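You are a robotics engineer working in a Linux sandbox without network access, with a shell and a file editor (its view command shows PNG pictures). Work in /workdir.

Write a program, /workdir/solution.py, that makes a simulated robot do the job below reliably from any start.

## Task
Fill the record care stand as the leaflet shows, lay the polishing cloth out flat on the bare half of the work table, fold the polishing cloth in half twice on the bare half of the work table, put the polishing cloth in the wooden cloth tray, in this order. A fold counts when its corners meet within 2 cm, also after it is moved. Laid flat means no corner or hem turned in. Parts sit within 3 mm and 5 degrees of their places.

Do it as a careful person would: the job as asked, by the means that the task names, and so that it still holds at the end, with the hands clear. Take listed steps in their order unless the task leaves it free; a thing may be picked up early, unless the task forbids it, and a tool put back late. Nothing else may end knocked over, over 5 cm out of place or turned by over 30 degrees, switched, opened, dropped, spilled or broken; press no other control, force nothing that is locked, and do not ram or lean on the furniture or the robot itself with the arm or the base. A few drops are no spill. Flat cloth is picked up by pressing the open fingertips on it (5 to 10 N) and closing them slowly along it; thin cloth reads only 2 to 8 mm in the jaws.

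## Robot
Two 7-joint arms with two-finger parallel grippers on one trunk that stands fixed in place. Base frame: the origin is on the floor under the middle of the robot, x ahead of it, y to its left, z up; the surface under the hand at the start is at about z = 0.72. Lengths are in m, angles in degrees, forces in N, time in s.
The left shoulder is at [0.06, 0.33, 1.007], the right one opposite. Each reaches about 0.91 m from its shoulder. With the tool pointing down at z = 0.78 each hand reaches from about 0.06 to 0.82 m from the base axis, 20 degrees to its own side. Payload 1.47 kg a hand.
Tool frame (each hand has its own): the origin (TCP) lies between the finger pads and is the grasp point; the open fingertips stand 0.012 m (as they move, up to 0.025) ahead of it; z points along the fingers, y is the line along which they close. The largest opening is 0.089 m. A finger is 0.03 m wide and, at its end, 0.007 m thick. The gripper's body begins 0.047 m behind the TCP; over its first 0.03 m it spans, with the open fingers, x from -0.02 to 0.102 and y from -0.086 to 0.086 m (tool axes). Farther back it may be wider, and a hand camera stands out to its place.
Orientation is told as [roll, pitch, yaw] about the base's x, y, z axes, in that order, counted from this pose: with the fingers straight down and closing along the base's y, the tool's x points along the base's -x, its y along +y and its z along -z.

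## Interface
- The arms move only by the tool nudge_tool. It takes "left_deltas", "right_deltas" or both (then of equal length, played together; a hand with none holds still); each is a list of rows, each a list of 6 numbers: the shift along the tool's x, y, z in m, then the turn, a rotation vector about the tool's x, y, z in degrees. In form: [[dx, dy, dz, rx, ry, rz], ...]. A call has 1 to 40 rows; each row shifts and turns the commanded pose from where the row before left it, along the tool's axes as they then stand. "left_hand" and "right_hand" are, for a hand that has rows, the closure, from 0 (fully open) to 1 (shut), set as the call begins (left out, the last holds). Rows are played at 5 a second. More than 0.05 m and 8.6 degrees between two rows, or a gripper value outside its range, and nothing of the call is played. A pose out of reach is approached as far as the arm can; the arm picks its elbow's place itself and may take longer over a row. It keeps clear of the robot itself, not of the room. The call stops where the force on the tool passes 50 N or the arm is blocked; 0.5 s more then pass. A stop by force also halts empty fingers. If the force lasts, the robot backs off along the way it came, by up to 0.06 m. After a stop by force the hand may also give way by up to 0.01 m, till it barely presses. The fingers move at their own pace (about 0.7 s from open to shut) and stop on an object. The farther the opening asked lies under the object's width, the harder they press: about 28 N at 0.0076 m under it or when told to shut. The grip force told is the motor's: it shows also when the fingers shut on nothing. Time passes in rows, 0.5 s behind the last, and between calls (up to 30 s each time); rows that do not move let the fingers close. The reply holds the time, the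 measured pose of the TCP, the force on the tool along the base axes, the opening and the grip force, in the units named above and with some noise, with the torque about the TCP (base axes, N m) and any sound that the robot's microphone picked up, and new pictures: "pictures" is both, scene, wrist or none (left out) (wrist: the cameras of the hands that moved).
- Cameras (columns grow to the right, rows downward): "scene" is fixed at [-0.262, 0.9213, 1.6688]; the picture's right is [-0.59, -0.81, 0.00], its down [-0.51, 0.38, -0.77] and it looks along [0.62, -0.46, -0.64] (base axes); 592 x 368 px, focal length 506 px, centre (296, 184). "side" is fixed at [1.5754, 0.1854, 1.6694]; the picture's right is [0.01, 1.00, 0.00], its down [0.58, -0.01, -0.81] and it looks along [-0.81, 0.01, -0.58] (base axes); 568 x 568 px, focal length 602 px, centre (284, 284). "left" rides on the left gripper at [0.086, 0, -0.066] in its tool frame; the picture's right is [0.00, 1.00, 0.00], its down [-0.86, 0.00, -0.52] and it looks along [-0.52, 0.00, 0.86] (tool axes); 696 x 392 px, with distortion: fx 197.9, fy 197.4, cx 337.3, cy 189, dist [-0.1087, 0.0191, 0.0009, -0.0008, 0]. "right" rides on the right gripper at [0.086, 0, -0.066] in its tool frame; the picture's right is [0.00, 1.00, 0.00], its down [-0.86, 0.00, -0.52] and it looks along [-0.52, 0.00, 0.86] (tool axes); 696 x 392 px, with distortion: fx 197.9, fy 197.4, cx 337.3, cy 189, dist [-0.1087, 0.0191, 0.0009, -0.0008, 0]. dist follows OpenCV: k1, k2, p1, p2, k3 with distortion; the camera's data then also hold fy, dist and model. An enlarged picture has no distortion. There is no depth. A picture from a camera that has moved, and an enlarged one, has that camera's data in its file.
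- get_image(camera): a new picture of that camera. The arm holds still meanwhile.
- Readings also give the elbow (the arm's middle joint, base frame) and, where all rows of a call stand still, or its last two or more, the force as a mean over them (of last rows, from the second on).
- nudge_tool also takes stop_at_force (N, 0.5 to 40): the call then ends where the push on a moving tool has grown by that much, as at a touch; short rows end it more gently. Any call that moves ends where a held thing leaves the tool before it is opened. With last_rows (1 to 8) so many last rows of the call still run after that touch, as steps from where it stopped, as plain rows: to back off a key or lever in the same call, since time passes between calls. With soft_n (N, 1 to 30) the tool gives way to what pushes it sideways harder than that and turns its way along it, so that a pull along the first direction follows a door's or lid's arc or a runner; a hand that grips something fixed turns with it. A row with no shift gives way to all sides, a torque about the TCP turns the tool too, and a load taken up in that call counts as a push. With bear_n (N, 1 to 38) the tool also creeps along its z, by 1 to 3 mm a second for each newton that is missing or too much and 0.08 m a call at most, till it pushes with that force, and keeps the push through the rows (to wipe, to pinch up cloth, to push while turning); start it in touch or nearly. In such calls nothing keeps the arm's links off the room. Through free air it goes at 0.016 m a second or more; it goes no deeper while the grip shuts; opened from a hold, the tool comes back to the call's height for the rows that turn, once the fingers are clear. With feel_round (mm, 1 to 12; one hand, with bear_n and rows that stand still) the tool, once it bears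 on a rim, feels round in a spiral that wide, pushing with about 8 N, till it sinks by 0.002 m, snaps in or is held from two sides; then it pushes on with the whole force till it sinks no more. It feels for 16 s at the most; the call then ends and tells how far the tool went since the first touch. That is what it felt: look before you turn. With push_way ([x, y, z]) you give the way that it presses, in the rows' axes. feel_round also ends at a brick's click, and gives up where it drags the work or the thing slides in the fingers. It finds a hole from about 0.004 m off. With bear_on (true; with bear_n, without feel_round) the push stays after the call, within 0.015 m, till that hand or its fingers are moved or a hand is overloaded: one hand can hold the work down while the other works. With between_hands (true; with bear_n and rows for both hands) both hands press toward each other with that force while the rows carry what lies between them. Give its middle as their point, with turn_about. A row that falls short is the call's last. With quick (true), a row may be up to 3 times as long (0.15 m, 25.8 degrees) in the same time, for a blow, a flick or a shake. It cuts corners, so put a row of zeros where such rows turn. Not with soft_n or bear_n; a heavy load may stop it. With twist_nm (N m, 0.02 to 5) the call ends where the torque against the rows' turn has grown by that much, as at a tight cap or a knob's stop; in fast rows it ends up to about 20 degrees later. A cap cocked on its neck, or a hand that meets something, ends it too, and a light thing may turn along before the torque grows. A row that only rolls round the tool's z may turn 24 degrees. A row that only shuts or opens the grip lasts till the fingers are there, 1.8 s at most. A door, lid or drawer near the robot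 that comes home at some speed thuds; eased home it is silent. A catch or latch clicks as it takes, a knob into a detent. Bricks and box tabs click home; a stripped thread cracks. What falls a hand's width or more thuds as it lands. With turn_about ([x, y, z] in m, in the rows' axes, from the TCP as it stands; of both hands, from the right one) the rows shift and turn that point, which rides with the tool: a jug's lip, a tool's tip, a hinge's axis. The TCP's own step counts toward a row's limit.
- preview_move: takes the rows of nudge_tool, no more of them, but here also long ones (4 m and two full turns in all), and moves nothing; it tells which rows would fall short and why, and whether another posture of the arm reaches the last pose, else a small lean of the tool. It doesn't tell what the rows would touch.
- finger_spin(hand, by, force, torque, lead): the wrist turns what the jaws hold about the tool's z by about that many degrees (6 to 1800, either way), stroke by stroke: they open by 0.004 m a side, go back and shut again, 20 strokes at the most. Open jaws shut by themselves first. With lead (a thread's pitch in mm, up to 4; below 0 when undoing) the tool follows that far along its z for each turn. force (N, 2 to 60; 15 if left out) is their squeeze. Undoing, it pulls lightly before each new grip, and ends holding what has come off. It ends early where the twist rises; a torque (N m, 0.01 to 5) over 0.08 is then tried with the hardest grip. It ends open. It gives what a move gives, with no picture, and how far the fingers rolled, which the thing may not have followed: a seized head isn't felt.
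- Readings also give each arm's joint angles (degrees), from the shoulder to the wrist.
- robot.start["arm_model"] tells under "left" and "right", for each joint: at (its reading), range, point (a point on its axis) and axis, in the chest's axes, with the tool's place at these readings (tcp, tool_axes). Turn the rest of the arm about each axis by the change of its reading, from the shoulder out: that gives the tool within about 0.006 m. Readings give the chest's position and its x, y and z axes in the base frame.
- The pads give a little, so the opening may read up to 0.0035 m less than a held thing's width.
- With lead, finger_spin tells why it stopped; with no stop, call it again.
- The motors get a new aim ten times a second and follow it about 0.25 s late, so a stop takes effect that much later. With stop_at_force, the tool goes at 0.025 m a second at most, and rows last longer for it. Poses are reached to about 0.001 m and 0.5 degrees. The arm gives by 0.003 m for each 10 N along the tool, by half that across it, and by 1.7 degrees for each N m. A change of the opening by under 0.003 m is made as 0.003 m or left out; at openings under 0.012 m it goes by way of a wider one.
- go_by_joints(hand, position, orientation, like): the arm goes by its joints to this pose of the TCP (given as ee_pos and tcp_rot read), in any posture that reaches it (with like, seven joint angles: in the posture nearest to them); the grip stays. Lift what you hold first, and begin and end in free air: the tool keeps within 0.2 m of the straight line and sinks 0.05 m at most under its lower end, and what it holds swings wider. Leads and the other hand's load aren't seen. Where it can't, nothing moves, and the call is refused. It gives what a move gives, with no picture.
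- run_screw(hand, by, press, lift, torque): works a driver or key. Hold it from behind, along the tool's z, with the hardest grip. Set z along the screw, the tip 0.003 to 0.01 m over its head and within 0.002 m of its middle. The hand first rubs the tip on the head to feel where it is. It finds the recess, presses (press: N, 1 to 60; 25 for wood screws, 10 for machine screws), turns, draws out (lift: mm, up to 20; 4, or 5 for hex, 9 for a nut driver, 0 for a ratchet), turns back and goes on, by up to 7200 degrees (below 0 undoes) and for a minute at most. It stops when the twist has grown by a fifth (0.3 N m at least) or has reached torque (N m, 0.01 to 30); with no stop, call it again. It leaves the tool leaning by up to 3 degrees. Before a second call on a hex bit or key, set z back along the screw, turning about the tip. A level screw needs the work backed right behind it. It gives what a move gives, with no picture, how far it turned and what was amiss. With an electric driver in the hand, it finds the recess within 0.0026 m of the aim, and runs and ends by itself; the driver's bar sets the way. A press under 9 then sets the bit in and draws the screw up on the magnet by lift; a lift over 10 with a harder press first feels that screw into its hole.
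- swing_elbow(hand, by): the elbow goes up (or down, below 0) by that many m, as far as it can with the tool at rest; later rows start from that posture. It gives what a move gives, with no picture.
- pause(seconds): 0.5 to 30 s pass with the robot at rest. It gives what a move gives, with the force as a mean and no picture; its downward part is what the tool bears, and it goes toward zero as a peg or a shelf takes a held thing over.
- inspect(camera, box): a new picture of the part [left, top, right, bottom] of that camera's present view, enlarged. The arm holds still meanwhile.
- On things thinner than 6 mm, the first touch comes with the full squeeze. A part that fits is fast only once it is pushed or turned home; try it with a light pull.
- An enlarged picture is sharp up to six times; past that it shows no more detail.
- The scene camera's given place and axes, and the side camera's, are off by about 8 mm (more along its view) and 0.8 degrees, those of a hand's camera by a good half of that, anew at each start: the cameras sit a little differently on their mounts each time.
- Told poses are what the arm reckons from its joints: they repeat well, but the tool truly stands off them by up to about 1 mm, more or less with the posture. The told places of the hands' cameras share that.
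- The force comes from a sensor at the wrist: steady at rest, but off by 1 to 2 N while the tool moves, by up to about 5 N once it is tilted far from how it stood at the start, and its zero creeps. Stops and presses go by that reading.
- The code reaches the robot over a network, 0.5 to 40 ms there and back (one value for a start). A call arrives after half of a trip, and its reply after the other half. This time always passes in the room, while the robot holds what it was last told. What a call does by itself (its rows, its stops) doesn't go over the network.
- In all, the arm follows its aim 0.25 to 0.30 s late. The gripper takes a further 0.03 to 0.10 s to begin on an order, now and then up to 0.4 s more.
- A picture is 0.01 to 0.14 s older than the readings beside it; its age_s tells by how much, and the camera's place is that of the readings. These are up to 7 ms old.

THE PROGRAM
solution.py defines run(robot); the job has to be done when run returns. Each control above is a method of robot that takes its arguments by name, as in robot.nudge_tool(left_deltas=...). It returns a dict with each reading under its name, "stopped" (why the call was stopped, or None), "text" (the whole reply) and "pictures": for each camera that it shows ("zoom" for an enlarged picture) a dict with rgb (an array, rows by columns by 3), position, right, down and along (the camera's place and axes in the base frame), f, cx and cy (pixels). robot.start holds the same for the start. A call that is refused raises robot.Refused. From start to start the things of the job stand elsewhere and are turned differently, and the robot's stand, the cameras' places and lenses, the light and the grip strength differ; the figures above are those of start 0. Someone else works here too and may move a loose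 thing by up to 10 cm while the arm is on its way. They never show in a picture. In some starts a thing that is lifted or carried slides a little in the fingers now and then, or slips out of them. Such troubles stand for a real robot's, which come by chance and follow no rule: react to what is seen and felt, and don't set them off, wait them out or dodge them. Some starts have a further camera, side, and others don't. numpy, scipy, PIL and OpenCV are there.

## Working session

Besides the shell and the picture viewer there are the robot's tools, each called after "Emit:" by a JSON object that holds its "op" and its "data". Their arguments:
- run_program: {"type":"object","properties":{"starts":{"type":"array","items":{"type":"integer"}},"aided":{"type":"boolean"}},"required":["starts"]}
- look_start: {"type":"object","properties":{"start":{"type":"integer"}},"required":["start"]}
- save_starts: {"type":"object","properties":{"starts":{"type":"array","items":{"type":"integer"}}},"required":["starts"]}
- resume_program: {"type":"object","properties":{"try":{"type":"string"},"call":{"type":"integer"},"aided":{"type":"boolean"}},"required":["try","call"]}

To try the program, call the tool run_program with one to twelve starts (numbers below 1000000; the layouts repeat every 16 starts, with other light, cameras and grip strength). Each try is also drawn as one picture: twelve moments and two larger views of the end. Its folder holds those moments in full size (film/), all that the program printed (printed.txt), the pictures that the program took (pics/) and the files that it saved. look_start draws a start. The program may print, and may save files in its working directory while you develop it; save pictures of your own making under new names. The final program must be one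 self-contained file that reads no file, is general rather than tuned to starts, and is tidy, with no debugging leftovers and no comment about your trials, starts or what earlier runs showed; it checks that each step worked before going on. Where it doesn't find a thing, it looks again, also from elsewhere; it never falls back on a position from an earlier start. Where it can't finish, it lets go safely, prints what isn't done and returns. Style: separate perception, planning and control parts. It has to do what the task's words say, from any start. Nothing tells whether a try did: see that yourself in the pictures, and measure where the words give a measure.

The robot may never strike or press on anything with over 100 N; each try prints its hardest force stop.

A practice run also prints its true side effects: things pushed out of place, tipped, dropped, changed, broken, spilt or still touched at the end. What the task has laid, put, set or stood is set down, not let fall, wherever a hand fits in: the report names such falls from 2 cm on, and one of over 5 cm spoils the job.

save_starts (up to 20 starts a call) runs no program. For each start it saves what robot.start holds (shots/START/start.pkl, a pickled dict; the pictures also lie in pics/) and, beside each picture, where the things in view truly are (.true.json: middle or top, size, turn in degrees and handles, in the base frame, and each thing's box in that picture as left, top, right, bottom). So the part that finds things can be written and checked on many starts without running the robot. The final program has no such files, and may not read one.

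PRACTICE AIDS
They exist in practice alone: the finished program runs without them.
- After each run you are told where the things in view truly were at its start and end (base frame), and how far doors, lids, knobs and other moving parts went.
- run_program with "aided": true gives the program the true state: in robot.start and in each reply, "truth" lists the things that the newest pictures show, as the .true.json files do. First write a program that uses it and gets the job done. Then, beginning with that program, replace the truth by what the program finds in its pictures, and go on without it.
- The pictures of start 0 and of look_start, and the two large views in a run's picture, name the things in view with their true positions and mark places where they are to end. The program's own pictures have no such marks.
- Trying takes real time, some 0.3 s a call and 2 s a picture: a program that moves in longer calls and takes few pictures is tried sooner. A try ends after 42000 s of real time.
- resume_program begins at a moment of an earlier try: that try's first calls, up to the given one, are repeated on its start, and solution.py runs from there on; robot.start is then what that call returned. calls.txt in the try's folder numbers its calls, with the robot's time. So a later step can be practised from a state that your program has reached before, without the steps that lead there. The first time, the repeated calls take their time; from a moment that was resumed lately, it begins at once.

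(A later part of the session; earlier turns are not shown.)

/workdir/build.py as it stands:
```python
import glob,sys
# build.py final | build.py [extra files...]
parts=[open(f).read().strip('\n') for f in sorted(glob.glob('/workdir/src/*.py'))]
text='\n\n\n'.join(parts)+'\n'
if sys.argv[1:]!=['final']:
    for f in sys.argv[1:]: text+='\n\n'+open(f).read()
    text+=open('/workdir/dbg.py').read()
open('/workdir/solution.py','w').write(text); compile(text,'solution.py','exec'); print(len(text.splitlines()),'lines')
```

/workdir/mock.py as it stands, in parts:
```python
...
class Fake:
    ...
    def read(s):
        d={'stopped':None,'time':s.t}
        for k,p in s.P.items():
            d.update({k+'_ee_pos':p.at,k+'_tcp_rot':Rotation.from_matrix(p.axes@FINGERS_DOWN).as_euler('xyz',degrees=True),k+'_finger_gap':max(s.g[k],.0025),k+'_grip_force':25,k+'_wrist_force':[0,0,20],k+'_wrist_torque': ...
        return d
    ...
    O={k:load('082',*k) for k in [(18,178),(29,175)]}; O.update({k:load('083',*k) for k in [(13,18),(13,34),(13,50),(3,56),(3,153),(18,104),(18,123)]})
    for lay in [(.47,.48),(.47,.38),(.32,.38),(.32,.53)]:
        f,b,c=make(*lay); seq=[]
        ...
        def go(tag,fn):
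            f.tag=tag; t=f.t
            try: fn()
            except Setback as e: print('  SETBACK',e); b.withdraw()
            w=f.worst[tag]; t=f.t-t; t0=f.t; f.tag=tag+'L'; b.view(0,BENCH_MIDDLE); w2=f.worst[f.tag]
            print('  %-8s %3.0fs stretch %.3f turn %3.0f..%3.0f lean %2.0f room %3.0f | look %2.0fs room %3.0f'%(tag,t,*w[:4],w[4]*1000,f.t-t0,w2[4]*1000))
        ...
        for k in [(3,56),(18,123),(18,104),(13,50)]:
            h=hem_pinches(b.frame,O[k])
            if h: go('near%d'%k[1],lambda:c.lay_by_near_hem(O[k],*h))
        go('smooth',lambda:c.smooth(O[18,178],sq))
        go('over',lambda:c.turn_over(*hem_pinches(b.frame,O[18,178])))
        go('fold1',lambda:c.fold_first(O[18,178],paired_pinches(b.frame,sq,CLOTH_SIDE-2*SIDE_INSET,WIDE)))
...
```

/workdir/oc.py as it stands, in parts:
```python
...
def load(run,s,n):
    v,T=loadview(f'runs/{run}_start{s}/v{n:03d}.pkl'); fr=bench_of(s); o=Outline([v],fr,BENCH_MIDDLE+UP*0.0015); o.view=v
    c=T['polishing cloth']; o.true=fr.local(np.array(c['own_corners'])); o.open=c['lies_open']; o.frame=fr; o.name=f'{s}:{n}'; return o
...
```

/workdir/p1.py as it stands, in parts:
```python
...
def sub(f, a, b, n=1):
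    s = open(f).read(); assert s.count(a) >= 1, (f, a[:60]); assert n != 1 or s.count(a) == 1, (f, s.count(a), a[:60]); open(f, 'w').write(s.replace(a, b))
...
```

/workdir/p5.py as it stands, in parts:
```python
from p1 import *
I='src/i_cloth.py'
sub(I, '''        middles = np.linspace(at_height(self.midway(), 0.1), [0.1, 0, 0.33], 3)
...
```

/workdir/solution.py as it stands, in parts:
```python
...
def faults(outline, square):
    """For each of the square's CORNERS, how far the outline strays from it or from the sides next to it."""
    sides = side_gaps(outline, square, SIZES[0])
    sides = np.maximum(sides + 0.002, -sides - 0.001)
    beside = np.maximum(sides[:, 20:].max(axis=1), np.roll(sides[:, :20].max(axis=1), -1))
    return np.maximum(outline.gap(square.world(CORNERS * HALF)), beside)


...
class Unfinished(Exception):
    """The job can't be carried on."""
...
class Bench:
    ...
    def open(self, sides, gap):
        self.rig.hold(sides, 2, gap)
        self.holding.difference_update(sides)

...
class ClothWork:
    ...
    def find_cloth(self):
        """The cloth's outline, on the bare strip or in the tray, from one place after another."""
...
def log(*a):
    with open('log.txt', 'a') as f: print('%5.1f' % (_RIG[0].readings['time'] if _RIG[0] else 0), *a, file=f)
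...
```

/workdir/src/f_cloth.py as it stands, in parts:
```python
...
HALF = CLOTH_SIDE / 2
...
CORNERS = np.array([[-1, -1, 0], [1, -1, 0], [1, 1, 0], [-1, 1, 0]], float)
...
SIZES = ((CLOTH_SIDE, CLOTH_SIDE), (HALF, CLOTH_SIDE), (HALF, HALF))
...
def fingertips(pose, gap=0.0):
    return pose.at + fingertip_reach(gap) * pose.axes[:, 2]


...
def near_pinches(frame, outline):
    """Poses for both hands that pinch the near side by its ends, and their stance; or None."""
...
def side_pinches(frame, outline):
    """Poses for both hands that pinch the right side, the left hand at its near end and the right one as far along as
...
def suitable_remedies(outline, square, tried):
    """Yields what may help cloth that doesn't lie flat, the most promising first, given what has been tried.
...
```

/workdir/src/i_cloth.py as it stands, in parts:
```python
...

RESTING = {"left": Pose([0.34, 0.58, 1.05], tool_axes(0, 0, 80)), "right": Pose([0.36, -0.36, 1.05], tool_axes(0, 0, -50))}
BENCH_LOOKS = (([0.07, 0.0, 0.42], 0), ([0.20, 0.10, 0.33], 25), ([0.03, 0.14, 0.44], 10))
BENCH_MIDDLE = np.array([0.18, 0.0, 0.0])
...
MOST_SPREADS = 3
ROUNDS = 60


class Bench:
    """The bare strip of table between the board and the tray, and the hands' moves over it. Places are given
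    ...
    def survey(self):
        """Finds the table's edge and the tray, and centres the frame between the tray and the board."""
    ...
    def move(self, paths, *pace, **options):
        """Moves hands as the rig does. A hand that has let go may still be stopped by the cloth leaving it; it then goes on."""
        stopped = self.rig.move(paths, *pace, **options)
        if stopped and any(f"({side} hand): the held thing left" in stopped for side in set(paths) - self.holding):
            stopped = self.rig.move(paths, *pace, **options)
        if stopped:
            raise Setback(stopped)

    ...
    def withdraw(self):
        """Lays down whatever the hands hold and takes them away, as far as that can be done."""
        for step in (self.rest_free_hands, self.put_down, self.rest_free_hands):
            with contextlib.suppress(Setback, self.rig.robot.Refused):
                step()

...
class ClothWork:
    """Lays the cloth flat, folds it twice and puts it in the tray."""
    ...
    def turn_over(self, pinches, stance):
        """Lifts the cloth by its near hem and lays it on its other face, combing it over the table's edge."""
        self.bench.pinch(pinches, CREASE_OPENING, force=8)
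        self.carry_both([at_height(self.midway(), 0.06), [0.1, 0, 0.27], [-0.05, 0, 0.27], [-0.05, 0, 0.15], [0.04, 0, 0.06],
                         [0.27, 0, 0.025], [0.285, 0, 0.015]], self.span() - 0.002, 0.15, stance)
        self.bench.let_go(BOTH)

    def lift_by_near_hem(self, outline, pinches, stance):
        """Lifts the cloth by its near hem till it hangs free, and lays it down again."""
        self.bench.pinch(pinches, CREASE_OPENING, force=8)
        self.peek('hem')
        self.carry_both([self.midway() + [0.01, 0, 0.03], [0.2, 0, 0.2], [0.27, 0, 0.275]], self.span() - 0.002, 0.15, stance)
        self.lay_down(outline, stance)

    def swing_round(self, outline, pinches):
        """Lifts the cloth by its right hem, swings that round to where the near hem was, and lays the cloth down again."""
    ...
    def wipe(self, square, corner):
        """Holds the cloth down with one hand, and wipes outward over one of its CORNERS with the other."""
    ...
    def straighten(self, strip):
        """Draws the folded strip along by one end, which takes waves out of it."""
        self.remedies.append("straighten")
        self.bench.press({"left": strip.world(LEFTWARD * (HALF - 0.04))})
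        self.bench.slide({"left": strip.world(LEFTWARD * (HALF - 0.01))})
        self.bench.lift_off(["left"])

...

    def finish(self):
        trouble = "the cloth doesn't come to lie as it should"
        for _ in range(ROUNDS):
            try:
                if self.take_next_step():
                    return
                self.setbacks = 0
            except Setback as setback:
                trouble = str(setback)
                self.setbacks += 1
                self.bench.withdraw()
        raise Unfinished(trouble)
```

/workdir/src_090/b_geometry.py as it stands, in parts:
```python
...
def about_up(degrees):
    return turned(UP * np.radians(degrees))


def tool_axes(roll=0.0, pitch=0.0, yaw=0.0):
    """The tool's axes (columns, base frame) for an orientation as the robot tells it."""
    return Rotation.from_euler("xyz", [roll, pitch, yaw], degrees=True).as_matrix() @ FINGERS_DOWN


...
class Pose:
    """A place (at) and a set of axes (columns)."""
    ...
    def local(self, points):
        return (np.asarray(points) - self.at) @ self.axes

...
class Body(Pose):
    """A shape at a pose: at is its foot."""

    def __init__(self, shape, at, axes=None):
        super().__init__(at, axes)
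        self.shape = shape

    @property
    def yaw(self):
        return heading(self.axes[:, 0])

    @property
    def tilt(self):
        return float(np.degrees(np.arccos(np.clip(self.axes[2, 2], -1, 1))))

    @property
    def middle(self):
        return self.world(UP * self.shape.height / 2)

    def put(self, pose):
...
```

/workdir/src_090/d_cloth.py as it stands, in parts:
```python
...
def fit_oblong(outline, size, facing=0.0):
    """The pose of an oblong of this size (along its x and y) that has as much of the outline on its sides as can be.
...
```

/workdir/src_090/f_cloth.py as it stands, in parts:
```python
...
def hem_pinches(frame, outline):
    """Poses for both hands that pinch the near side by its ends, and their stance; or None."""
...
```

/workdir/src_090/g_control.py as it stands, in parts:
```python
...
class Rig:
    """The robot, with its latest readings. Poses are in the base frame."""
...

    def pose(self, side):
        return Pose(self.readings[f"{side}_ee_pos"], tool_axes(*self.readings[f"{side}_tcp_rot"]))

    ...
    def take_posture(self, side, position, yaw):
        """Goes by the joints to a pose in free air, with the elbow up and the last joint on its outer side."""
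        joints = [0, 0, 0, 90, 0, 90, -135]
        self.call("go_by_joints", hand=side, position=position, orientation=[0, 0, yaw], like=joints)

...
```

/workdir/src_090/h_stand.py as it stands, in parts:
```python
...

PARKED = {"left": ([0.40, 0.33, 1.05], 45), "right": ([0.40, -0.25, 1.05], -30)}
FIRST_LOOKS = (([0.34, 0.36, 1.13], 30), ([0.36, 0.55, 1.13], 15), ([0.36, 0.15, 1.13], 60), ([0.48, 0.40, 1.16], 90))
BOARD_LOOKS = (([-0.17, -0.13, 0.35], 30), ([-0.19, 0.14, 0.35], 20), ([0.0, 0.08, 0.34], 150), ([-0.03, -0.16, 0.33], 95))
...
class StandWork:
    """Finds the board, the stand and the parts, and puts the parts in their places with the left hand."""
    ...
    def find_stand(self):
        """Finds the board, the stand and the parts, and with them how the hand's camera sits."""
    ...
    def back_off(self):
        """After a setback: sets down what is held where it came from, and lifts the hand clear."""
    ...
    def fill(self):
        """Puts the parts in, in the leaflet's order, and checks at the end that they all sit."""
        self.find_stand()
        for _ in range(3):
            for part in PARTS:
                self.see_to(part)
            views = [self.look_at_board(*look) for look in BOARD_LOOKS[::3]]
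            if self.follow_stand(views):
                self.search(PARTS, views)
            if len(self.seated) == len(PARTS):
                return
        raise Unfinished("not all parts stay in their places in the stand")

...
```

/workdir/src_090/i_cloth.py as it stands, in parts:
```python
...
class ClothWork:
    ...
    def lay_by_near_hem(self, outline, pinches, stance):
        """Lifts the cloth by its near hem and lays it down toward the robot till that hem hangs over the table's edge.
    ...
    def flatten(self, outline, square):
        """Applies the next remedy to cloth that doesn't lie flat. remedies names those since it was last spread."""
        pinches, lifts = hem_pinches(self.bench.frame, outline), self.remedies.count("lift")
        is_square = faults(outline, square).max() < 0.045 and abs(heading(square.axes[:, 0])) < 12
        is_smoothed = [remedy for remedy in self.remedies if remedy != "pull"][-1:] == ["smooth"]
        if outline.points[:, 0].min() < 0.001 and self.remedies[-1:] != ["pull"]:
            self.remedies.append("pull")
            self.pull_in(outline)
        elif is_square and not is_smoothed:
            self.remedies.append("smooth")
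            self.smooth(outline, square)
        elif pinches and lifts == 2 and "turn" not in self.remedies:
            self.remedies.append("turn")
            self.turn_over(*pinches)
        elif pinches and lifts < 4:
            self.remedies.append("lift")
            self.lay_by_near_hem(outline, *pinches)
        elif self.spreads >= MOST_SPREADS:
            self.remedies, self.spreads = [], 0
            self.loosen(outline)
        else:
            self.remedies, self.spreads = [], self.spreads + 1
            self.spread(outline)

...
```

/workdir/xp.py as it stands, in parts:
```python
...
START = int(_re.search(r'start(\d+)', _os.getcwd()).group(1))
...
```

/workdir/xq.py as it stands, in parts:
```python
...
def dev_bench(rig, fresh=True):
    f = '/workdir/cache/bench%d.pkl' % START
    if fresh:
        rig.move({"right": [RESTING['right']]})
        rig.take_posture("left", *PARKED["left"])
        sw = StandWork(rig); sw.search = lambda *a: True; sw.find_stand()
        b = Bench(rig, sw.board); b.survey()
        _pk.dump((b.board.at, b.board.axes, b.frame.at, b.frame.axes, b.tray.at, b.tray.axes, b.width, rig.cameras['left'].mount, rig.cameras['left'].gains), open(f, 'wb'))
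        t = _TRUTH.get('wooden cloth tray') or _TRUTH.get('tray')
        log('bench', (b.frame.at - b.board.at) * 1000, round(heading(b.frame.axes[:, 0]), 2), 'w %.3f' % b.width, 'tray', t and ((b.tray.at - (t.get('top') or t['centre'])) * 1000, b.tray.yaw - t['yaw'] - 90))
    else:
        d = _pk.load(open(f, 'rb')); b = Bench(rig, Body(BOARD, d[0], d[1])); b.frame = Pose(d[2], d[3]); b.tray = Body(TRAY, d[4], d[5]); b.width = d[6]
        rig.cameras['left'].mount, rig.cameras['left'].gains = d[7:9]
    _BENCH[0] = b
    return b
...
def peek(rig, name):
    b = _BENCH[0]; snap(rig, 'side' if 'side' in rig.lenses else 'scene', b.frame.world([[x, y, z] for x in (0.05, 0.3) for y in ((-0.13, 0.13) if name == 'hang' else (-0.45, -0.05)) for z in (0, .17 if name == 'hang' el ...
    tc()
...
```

```bash
cd /workdir && cat > src/z_run.py <<'E'
# ======================================================================================
# The whole job
# ======================================================================================

STEPS = ("filling the record care stand", "laying the polishing cloth flat", "folding it twice", "putting it in its tray")


def run(robot):
    rig = Rig(robot)
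    stand, cloth = StandWork(rig), None
    try:
        stand.fill()
        cloth = ClothWork(rig, Bench(rig, stand.board))
        cloth.finish()
        print("Done: the stand is filled, and the cloth lies folded twice in its tray.")
    except (Setback, Unfinished, robot.Refused) as trouble:
        steps_done = 1 + cloth.folds if cloth else 0
        print(f"Not done: {', '.join(STEPS[steps_done:])}. Stopped because {trouble}.")
    with contextlib.suppress(Setback, robot.Refused):
        if cloth:
            cloth.bench.withdraw()
        else:
            stand.back_off()
E
python - <<'E'
from p1 import *
f='src/h_stand.py'
sub(f,'''they all sit."""
        self.find_stand()
''','''they all sit."""
        self.rig.move({"right": [RESTING["right"]]})
        self.rig.take_posture(self.side, *PARKED)
        self.find_stand()
''')
sub(f,'''PARKED = {"left": ([0.40, 0.33, 1.05], 45), "right": ([0.40, -0.25, 1.05], -30)}
''','''PARKED = ([0.40, 0.33, 1.05], 45)
RESTING = {"left": Pose([0.34, 0.58, 1.05], tool_axes(0, 0, 80)), "right": Pose([0.36, -0.36, 1.05], tool_axes(0, 0, -50))}
''')
f='src/i_cloth.py'
sub(f,'''RESTING = {"left": Pose([0.34, 0.58, 1.05], tool_axes(0, 0, 80)), "right": Pose([0.36, -0.36, 1.05], tool_axes(0, 0, -50))}
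''','')
sub(f,'''ROUNDS = 60
''','''ROUNDS = 70
PATIENCE = 1200
''')
sub(f,'''    def finish(self):
        trouble = "the cloth doesn't come to lie as it should"
        for _ in range(ROUNDS):
''','''    def finish(self):
        """Takes step after step. It gives up on cloth that isn't flat after PATIENCE seconds."""
        self.bench.survey()
        trouble, deadline = "the cloth doesn't come to lie as it should", self.rig.time + PATIENCE
        for _ in range(ROUNDS):
            if not self.folds and self.rig.time > deadline:
                break
''')
sub('src/g_control.py','''    def pose(self, side):''','''    @property
    def time(self):
        return self.readings["time"]

    def pose(self, side):''')
sub('xq.py','*PARKED["left"]','*PARKED')
f='mock.py'
sub(f,"""            h=hem_pinches(b.frame,O[k])
            if h: go('near%d'%k[1],lambda:c.lay_by_near_hem(O[k],*h))
""","""            h=near_pinches(b.frame,O[k])
            if h: go('near%d'%k[1],lambda:c.lift_by_near_hem(O[k],*h))
        for k in Q:
            h=side_pinches(b.frame,Q[k]); print(k,h and [(b.frame.local(fingertips(p,.046))*1000).round() for p in h.values()],list(suitable_remedies(Q[k],fit_oblong(Q[k],SIZES[0]),['lift'])),list(suitable_remedies(Q[k],fit_oblong(Q[k],SIZES[0]),['lift','smooth'])))
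            if h: go('swing%d'%k[1],lambda:c.swing_round(Q[k],h))
        for k,cc in enumerate(CORNERS): go('wipe%d'%k,lambda:c.wipe(Pose([.176,0,0]),cc))
        go('straighten',lambda:c.straighten(Pose([HALF+.018,-.04,0],about_up(-85))))
""")
sub(f,"c.turn_over(*hem_pinches","c.turn_over(*near_pinches")
sub(f,"    for lay in [","    Q={k:load('090',*k) for k in [(5,114),(5,235),(32,160),(32,243),(3,263),(3,284),(4,285),(8,270)]}\n    for lay in [")
E
sed -i 's/hem_pinches/near_pinches/' xq.py; python build.py xp.py xq.py >/dev/null; cat lib.py | head -30; python mock.py
```

```text
import glob,pickle,json,time,sys,os
for _f in sorted(glob.glob('/workdir/src/*.py')): exec(compile(open(_f).read(),_f,'exec'))
np.set_printoptions(precision=2,suppress=True,linewidth=170)
def draw(view,bs,k=1.0):
    im=cv2.resize(view.rgb[...,::-1].astype(np.uint8),None,fx=k,fy=k,interpolation=cv2.INTER_CUBIC)
    for b in bs:
        m=EdgeMatches(view,b,[o for o in bs if o is not b],0.001)
        for u,w in zip(view.project(b.world(m.points)),m.weights): cv2.circle(im,tuple(int(x) for x in np.round((u+.5)*k-.5)),1 if k>1 else 0,(0,255,0) if w>.3 else (255,0,255),-1)
    return im
def undist(p):
    if 'dist' not in p: return p
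    K=np.array([[p['f'],0,p['cx']-.5],[0,p['fy'],p['cy']-.5],[0,0,1]]); K2=K.copy(); K2[0,0]=K2[1,1]=p['f']*.88
    q=dict(p); q['rgb']=cv2.undistort(p['rgb'],K,np.array(p['dist']),None,K2); q['f']=K2[0,0]; return q
def loadview(f):
    z,name,mount,gains,hands,T=pickle.load(open(f,'rb')); c=Camera(); c.mount=mount; c.gains=gains
    scr=[Body(hand_shape(g,s!=name),a,R) for s,(a,R,g) in hands.items()]
    v=View(z,c,scr); v.hands=hands; return v,T
def truebody(shape,t): return Body(shape,[*t['centre'][:2],t['foot_top_z'][0]],about_up(t['yaw']+90))
def sheet(ims,cols,out='v/a.png'):
    h=max(i.shape[0] for i in ims);w=max(i.shape[1] for i in ims); M=np.zeros((h*((len(ims)+cols-1)//cols),w*cols,3),np.uint8)
    for k,i in enumerate(ims): M[k//cols*h:k//cols*h+i.shape[0],k%cols*w:k%cols*w+i.shape[1]]=i
    cv2.imwrite(out,M)
def planview(f,c,half=0.19,step=0.0006,z=0.722,k=1.0,mount=None,corners=True):
    v,T=loadview(f)
    if mount is not None: v.camera.mount=np.array(mount)
    im,pl=plan_image(v,v.rgb,c,half,step,z); im=im[::-1,::-1,::-1].copy()
    if k!=1: m=cv2.GaussianBlur(im,(0,0),40); im=m+(cv2.GaussianBlur(im,(0,0),1.5)-m)*k
    im=np.clip(im,0,255).astype(np.uint8)
    if corners and 'polishing cloth' in T:
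        for i,p in enumerate(T['polishing cloth']['own_corners']):
(0.47, 0.48)
  spread    97s stretch 0.635 turn  18..161 lean 38 room  14 | look  5s room 164
[]
  loosen    26s stretch 0.619 turn  19..141 lean 37 room 9000 | look  4s room 9000
  near56    45s stretch 0.630 turn  20..133 lean 36 room  35 | look  5s room  40
  near123   54s stretch 0.630 turn  19..309 lean 32 room  35 | look  5s room  40
(5, 114) [array([  46., -107.,    0.]), array([ 284., -108.,    5.])] ['smooth', 'wipe', 'swing', 'turn', 'lift', 'swing'] ['wipe', 'swing', 'turn', 'lift', 'swing']
  swing114  70s stretch 0.637 turn  20..309 lean 32 room  40 | look  5s room  40
(5, 235) [array([  63., -106.,    0.]), array([ 282., -110.,    5.])] ['smooth', 'wipe', 'turn', 'lift', 'swing'] ['wipe', 'turn', 'lift', 'swing']
  swing235  71s stretch 0.634 turn  20..309 lean 32 room  29 | look  5s room  40
(32, 160) [array([ 52., -79.,   0.]), array([261., -74.,   5.])] ['swing', 'lift', 'swing'] ['swing', 'lift', 'swing']
  swing160  71s stretch 0.634 turn  20..309 lean 32 room  18 | look  5s room  40
(32, 243) [array([ 54., -75.,   0.]), array([262., -75.,   5.])] ['swing', 'lift', 'swing'] ['swing', 'lift', 'swing']
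  swing243  71s stretch 0.636 turn  20..309 lean 32 room  18 | look  5s room  40
(3, 263) [array([ 52., -94.,   0.]), array([272., -89.,   5.])] ['smooth', 'swing', 'turn', 'lift', 'swing'] ['swing', 'turn', 'lift', 'swing']
  swing263  71s stretch 0.635 turn  20..309 lean 32 room  29 | look  5s room  40
(3, 284) None ['pull', 'smooth', 'swing', 'turn', 'lift', 'swing'] ['pull', 'swing', 'turn', 'lift', 'swing']
(4, 285) [array([ 75., -99.,   0.]), array([ 289., -125.,    5.])] ['smooth', 'swing', 'turn', 'lift', 'swing'] ['swing', 'turn', 'lift', 'swing']
  swing285  71s stretch 0.637 turn  20..309 lean 32 room  26 | look  5s room  40
(8, 270) [array([ 56., -95.,   0.]), array([ 278., -105.,    5.])] ['smooth', 'wipe', 'turn', 'lift', 'swing'] ['wipe', 'turn', 'lift', 'swing']
  swing270  70s stretch 0.635 turn  20..309 lean 32 room  32 | look  5s room  40
  wipe0     18s stretch 0.594 turn  20..128 lean  3 room  66 | look  5s room 9000
  wipe1     18s stretch 0.630 turn  20..120 lean 31 room  26 | look  6s room 116
  wipe2     18s stretch 0.627 turn  20..120 lean 12 room  48 | look  5s room 9000
  wipe3     18s stretch 0.605 turn  20..120 lean  3 room  66 | look  5s room 149
  straighten  10s stretch 0.630 turn  20..107 lean 13 room 9000 | look  4s room 9000
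  smooth    27s stretch 0.631 turn  20..129 lean 24 room  40 | look  5s room  97
  over      23s stretch 0.626 turn  20..134 lean 18 room  37 | look  5s room  48
  fold1     26s stretch 0.627 turn  20..133 lean  3 room  38 | look  5s room  38
  shift     15s stretch 0.595 turn  20..200 lean  3 room 9000 | look  4s room 9000
  fold2     42s stretch 0.629 turn  20..311 lean  3 room  -1 | look  9s room 160
  settle    18s stretch 0.630 turn  19..124 lean 14 room 9000 | look  4s room 9000
  shift2    15s stretch 0.596 turn  20..202 lean  3 room 9000 | look  4s room 9000
  away      20s stretch 0.588 turn  19..207 lean  4 room 9000 | look  6s room 9000
(0.47, 0.38)
  spread    96s stretch 0.636 turn  15..110 lean 24 room  24 | look  5s room 164
[]
  loosen    26s stretch 0.626 turn  27..133 lean 26 room 9000 | look  4s room 9000
  near56    44s stretch 0.631 turn  28..123 lean 27 room  35 | look  5s room  40
  near123   54s stretch 0.631 turn  28..299 lean 24 room  35 | look  5s room  40
(5, 114) [array([  46., -107.,    0.]), array([ 289., -108.,    3.])] ['smooth', 'wipe', 'swing', 'turn', 'lift', 'swing'] ['wipe', 'swing', 'turn', 'lift', 'swing']
  swing114  70s stretch 0.632 turn  29..299 lean 25 room  40 | look  5s room  40
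(5, 235) [array([  63., -106.,    0.]), array([ 307., -111.,    4.])] ['smooth', 'wipe', 'turn', 'lift', 'swing'] ['wipe', 'turn', 'lift', 'swing']
  swing235  70s stretch 0.632 turn  29..299 lean 25 room  40 | look  5s room  40
(32, 160) [array([ 52., -79.,   0.]), array([306., -73.,   5.])] ['swing', 'lift', 'swing'] ['swing', 'lift', 'swing']
  swing160  68s stretch 0.631 turn  29..303 lean 27 room  40 | look  5s room  40
(32, 243) [array([ 54., -75.,   0.]), array([312., -75.,   5.])] ['swing', 'lift', 'swing'] ['swing', 'lift', 'swing']
  swing243  69s stretch 0.636 turn  29..303 lean 27 room  40 | look  5s room  40
(3, 263) [array([ 52., -94.,   0.]), array([302., -89.,   4.])] ['smooth', 'swing', 'turn', 'lift', 'swing'] ['swing', 'turn', 'lift', 'swing']
  swing263  70s stretch 0.635 turn  29..299 lean 25 room  40 | look  5s room  40
(3, 284) None ['pull', 'smooth', 'swing', 'turn', 'lift', 'swing'] ['pull', 'swing', 'turn', 'lift', 'swing']
(4, 285) [array([ 75., -99.,   0.]), array([ 309., -128.,    3.])] ['smooth', 'swing', 'turn', 'lift', 'swing'] ['swing', 'turn', 'lift', 'swing']
  swing285  70s stretch 0.638 turn  29..299 lean 25 room  40 | look  5s room  40
(8, 270) [array([ 56., -95.,   0.]), array([ 303., -106.,    4.])] ['smooth', 'wipe', 'turn', 'lift', 'swing'] ['wipe', 'turn', 'lift', 'swing']
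  swing270  70s stretch 0.631 turn  29..299 lean 25 room  40 | look  5s room  40
  wipe0     17s stretch 0.626 turn  28..120 lean  3 room  66 | look  4s room 9000
  wipe1     18s stretch 0.629 turn  28..113 lean 19 room  47 | look  5s room 119
  wipe2     17s stretch 0.629 turn  28..112 lean 14 room  48 | look  4s room 9000
  wipe3     18s stretch 0.625 turn  28..112 lean  3 room  64 | look  4s room 128
  straighten  10s stretch 0.630 turn  29..114 lean 23 room 9000 | look  4s room 9000
  smooth    27s stretch 0.629 turn  28..120 lean 13 room  40 | look  5s room  97
  over      23s stretch 0.631 turn  28..125 lean  8 room  37 | look  5s room  41
  fold1     26s stretch 0.627 turn  28..124 lean  3 room  38 | look  5s room  38
  shift     15s stretch 0.628 turn  29..210 lean  3 room 9000 | look  4s room 9000
  fold2     43s stretch 0.630 turn  29..310 lean  3 room  -1 | look  9s room 160
  settle    19s stretch 0.630 turn  27..117 lean  4 room 9000 | look  4s room 9000
  shift2    15s stretch 0.629 turn  29..211 lean  3 room 9000 | look  4s room 9000
  away      21s stretch 0.621 turn  27..198 lean  4 room 9000 | look  6s room 9000
(0.32, 0.38)
  spread    96s stretch 0.627 turn  13..118 lean 15 room  22 | look  4s room 161
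[]
  loosen    25s stretch 0.629 turn  35..139 lean  6 room 9000 | look  4s room 9000
  near56    44s stretch 0.619 turn  36..137 lean  3 room  35 | look  4s room  40
  near123   54s stretch 0.606 turn  35..312 lean  3 room  35 | look  4s room  40
(5, 114) [array([  46., -107.,    0.]), array([ 289., -108.,    0.])] ['smooth', 'wipe', 'swing', 'turn', 'lift', 'swing'] ['wipe', 'swing', 'turn', 'lift', 'swing']
  swing114  70s stretch 0.606 turn  36..312 lean 25 room  40 | look  4s room  40
(5, 235) [array([  63., -106.,    0.]), array([ 302., -111.,    0.])] ['smooth', 'wipe', 'turn', 'lift', 'swing'] ['wipe', 'turn', 'lift', 'swing']
  swing235  70s stretch 0.606 turn  36..312 lean 25 room  40 | look  4s room  40
(32, 160) [array([ 52., -79.,   0.]), array([301., -74.,   0.])] ['swing', 'lift', 'swing'] ['swing', 'lift', 'swing']
  swing160  70s stretch 0.606 turn  36..312 lean 25 room  40 | look  4s room  40
(32, 243) [array([ 54., -75.,   0.]), array([302., -75.,   0.])] ['swing', 'lift', 'swing'] ['swing', 'lift', 'swing']
  swing243  71s stretch 0.606 turn  36..312 lean 25 room  40 | look  4s room  40
(3, 263) [array([ 52., -94.,   0.]), array([302., -89.,   0.])] ['smooth', 'swing', 'turn', 'lift', 'swing'] ['swing', 'turn', 'lift', 'swing']
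  swing263  70s stretch 0.606 turn  36..312 lean 25 room  40 | look  4s room  40
(3, 284) None ['pull', 'smooth', 'swing', 'turn', 'lift', 'swing'] ['pull', 'swing', 'turn', 'lift', 'swing']
(4, 285) [array([ 75., -99.,   0.]), array([ 304., -127.,    0.])] ['smooth', 'swing', 'turn', 'lift', 'swing'] ['swing', 'turn', 'lift', 'swing']
  swing285  70s stretch 0.606 turn  36..312 lean 25 room  40 | look  4s room  40
(8, 270) [array([ 56., -95.,   0.]), array([ 303., -106.,    0.])] ['smooth', 'wipe', 'turn', 'lift', 'swing'] ['wipe', 'turn', 'lift', 'swing']
  swing270  70s stretch 0.606 turn  36..312 lean 25 room  40 | look  4s room  40
  wipe0     17s stretch 0.517 turn  36..130 lean  3 room  66 | look  4s room 9000
  wipe1     18s stretch 0.569 turn  36..118 lean  3 room  63 | look  5s room 150
  wipe2     17s stretch 0.544 turn  36..119 lean  3 room  48 | look  4s room 9000
  wipe3     17s stretch 0.516 turn  36..119 lean  3 room  64 | look  4s room 145
  straighten  10s stretch 0.586 turn  36..119 lean  3 room 9000 | look  4s room 9000
  smooth    27s stretch 0.546 turn  36..131 lean  3 room  40 | look  4s room  97
  over      23s stretch 0.530 turn  36..140 lean  3 room  37 | look  4s room  37
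  fold1     26s stretch 0.518 turn  36..139 lean  3 room  38 | look  4s room  38
  shift     15s stretch 0.520 turn  36..219 lean  3 room 9000 | look  4s room 9000
  fold2     43s stretch 0.521 turn  36..325 lean  3 room  -1 | look  9s room 160
  settle    18s stretch 0.514 turn  35..124 lean  4 room 9000 | look  4s room 9000
  shift2    15s stretch 0.521 turn  36..219 lean  3 room 9000 | look  4s room 150
  away      21s stretch 0.514 turn  35..204 lean  4 room 9000 | look  6s room 9000
(0.32, 0.53)
  spread    94s stretch 0.625 turn  13..101 lean 25 room  27 | look  5s room 161
[]
  loosen    25s stretch 0.625 turn  18..149 lean 25 room 158 | look  4s room 9000
  near56    45s stretch 0.630 turn  19..150 lean 12 room  35 | look  5s room  40
  near123   54s stretch 0.629 turn  19..327 lean  8 room  35 | look  5s room  40
(5, 114) [array([  46., -107.,    0.]), array([ 289., -108.,    0.])] ['smooth', 'wipe', 'swing', 'turn', 'lift', 'swing'] ['wipe', 'swing', 'turn', 'lift', 'swing']
  swing114  70s stretch 0.629 turn  20..327 lean 25 room  40 | look  5s room  40
(5, 235) [array([  63., -106.,    0.]), array([ 302., -111.,    0.])] ['smooth', 'wipe', 'turn', 'lift', 'swing'] ['wipe', 'turn', 'lift', 'swing']
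  swing235  70s stretch 0.629 turn  20..327 lean 25 room  40 | look  5s room  40
(32, 160) [array([ 52., -79.,   0.]), array([306., -73.,   1.])] ['swing', 'lift', 'swing'] ['swing', 'lift', 'swing']
  swing160  68s stretch 0.637 turn  20..330 lean 25 room  40 | look  5s room  40
(32, 243) [array([ 54., -75.,   0.]), array([302., -75.,   1.])] ['swing', 'lift', 'swing'] ['swing', 'lift', 'swing']
  swing243  71s stretch 0.633 turn  20..327 lean 25 room  40 | look  5s room  40
(3, 263) [array([ 52., -94.,   0.]), array([302., -89.,   1.])] ['smooth', 'swing', 'turn', 'lift', 'swing'] ['swing', 'turn', 'lift', 'swing']
  swing263  70s stretch 0.632 turn  20..327 lean 25 room  40 | look  5s room  40
(3, 284) None ['pull', 'smooth', 'swing', 'turn', 'lift', 'swing'] ['pull', 'swing', 'turn', 'lift', 'swing']
(4, 285) [array([ 75., -99.,   0.]), array([ 304., -127.,    0.])] ['smooth', 'swing', 'turn', 'lift', 'swing'] ['swing', 'turn', 'lift', 'swing']
  swing285  70s stretch 0.632 turn  20..327 lean 25 room  40 | look  5s room  40
(8, 270) [array([ 56., -95.,   0.]), array([ 303., -106.,    0.])] ['smooth', 'wipe', 'turn', 'lift', 'swing'] ['wipe', 'turn', 'lift', 'swing']
  swing270  70s stretch 0.632 turn  20..327 lean 25 room  40 | look  5s room  40
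  wipe0     18s stretch 0.474 turn  19..144 lean  3 room  66 | look  5s room 9000
  wipe1     18s stretch 0.632 turn  19..129 lean  3 room  64 | look  5s room 9000
  wipe2     18s stretch 0.535 turn  19..132 lean  3 room  48 | look  4s room 9000
  wipe3     18s stretch 0.514 turn  19..132 lean  3 room  66 | look  5s room 9000
  straighten  10s stretch 0.531 turn  20..106 lean  3 room 9000 | look  4s room 9000
  smooth    27s stretch 0.613 turn  19..144 lean  3 room  40 | look  5s room  97
  over      23s stretch 0.606 turn  19..152 lean  3 room  37 | look  5s room  37
  fold1     26s stretch 0.541 turn  19..151 lean  3 room  38 | look  5s room  38
  shift     15s stretch 0.468 turn  20..201 lean  3 room 9000 | look  4s room 9000
  fold2     42s stretch 0.548 turn  20..330 lean  3 room  -1 | look  9s room 160
  settle    18s stretch 0.599 turn  18..136 lean  4 room 9000 | look  4s room 9000
  shift2    15s stretch 0.468 turn  20..204 lean  3 room 9000 | look  4s room 9000
  away      20s stretch 0.465 turn  18..220 lean  4 room 9000 | look  6s room 9000
```

```bash
cd /workdir && cat > e2.py <<'E'
CAP = 480
_T00 = [None]
_tns0 = ClothWork.take_next_step
def _capped(self):
    if _T00[0] is None: _T00[0] = self.rig.time - 35
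    if self.rig.time - _T00[0] > CAP + (0, 90, 170)[self.folds]: self.report(self.find_cloth()); raise Unfinished('dev time cap')
    return _tns0(self)
ClothWork.take_next_step = _capped
_lit = lies_in_tray
def lies_in_tray(o, t):
    r = _lit(o, t)
    if r: log('  > INTRAY')
    return r and (_RIG[0].time - _T00[0] > CAP - 60 or START in (5, 32, 30))
if START in (5, 32):
    def _fill(self):
        self.rig.move({"right": [RESTING['right']]}); self.rig.take_posture("left", *PARKED); self.search = lambda *a: True; self.find_stand()
    StandWork.fill = _fill
FORCE = {1: 'swing', 6: 'swing', 30: 'swing', 4: 'swing', 3: 'wipe', 8: 'wipe', 29: 'wipe'}
_sr = suitable_remedies; _FORCED = []
def suitable_remedies(o, sq, tried):
    if START in FORCE and not _FORCED and tried[-1:] == ['lift'] and faults(o, sq).max() < 0.045: _FORCED.append(1); yield FORCE[START]
    yield from _sr(o, sq, tried)
_sw = ClothWork.swing_round
_ld = ClothWork.lay_down
def _ld2(self, o, st):
    if self.remedies[-1:] == ['swing']: self.peek('top')
    _ld(self, o, st)
ClothWork.lay_down = _ld2
E
python build.py xp.py xq.py e2.py && grep -n "def run" solution.py && python - <<'E'
import os,sys
os.makedirs('/tmp/runs/999_start1',exist_ok=True); os.chdir('/tmp/runs/999_start1')
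exec(open('/workdir/solution.py').read()); print('ok')
E
python -m pyflakes solution.py 2>/dev/null | head; rm -f STOPFILE
```

```text
2547 lines
2283:def run(robot):
2544:def run(robot):
ok
```

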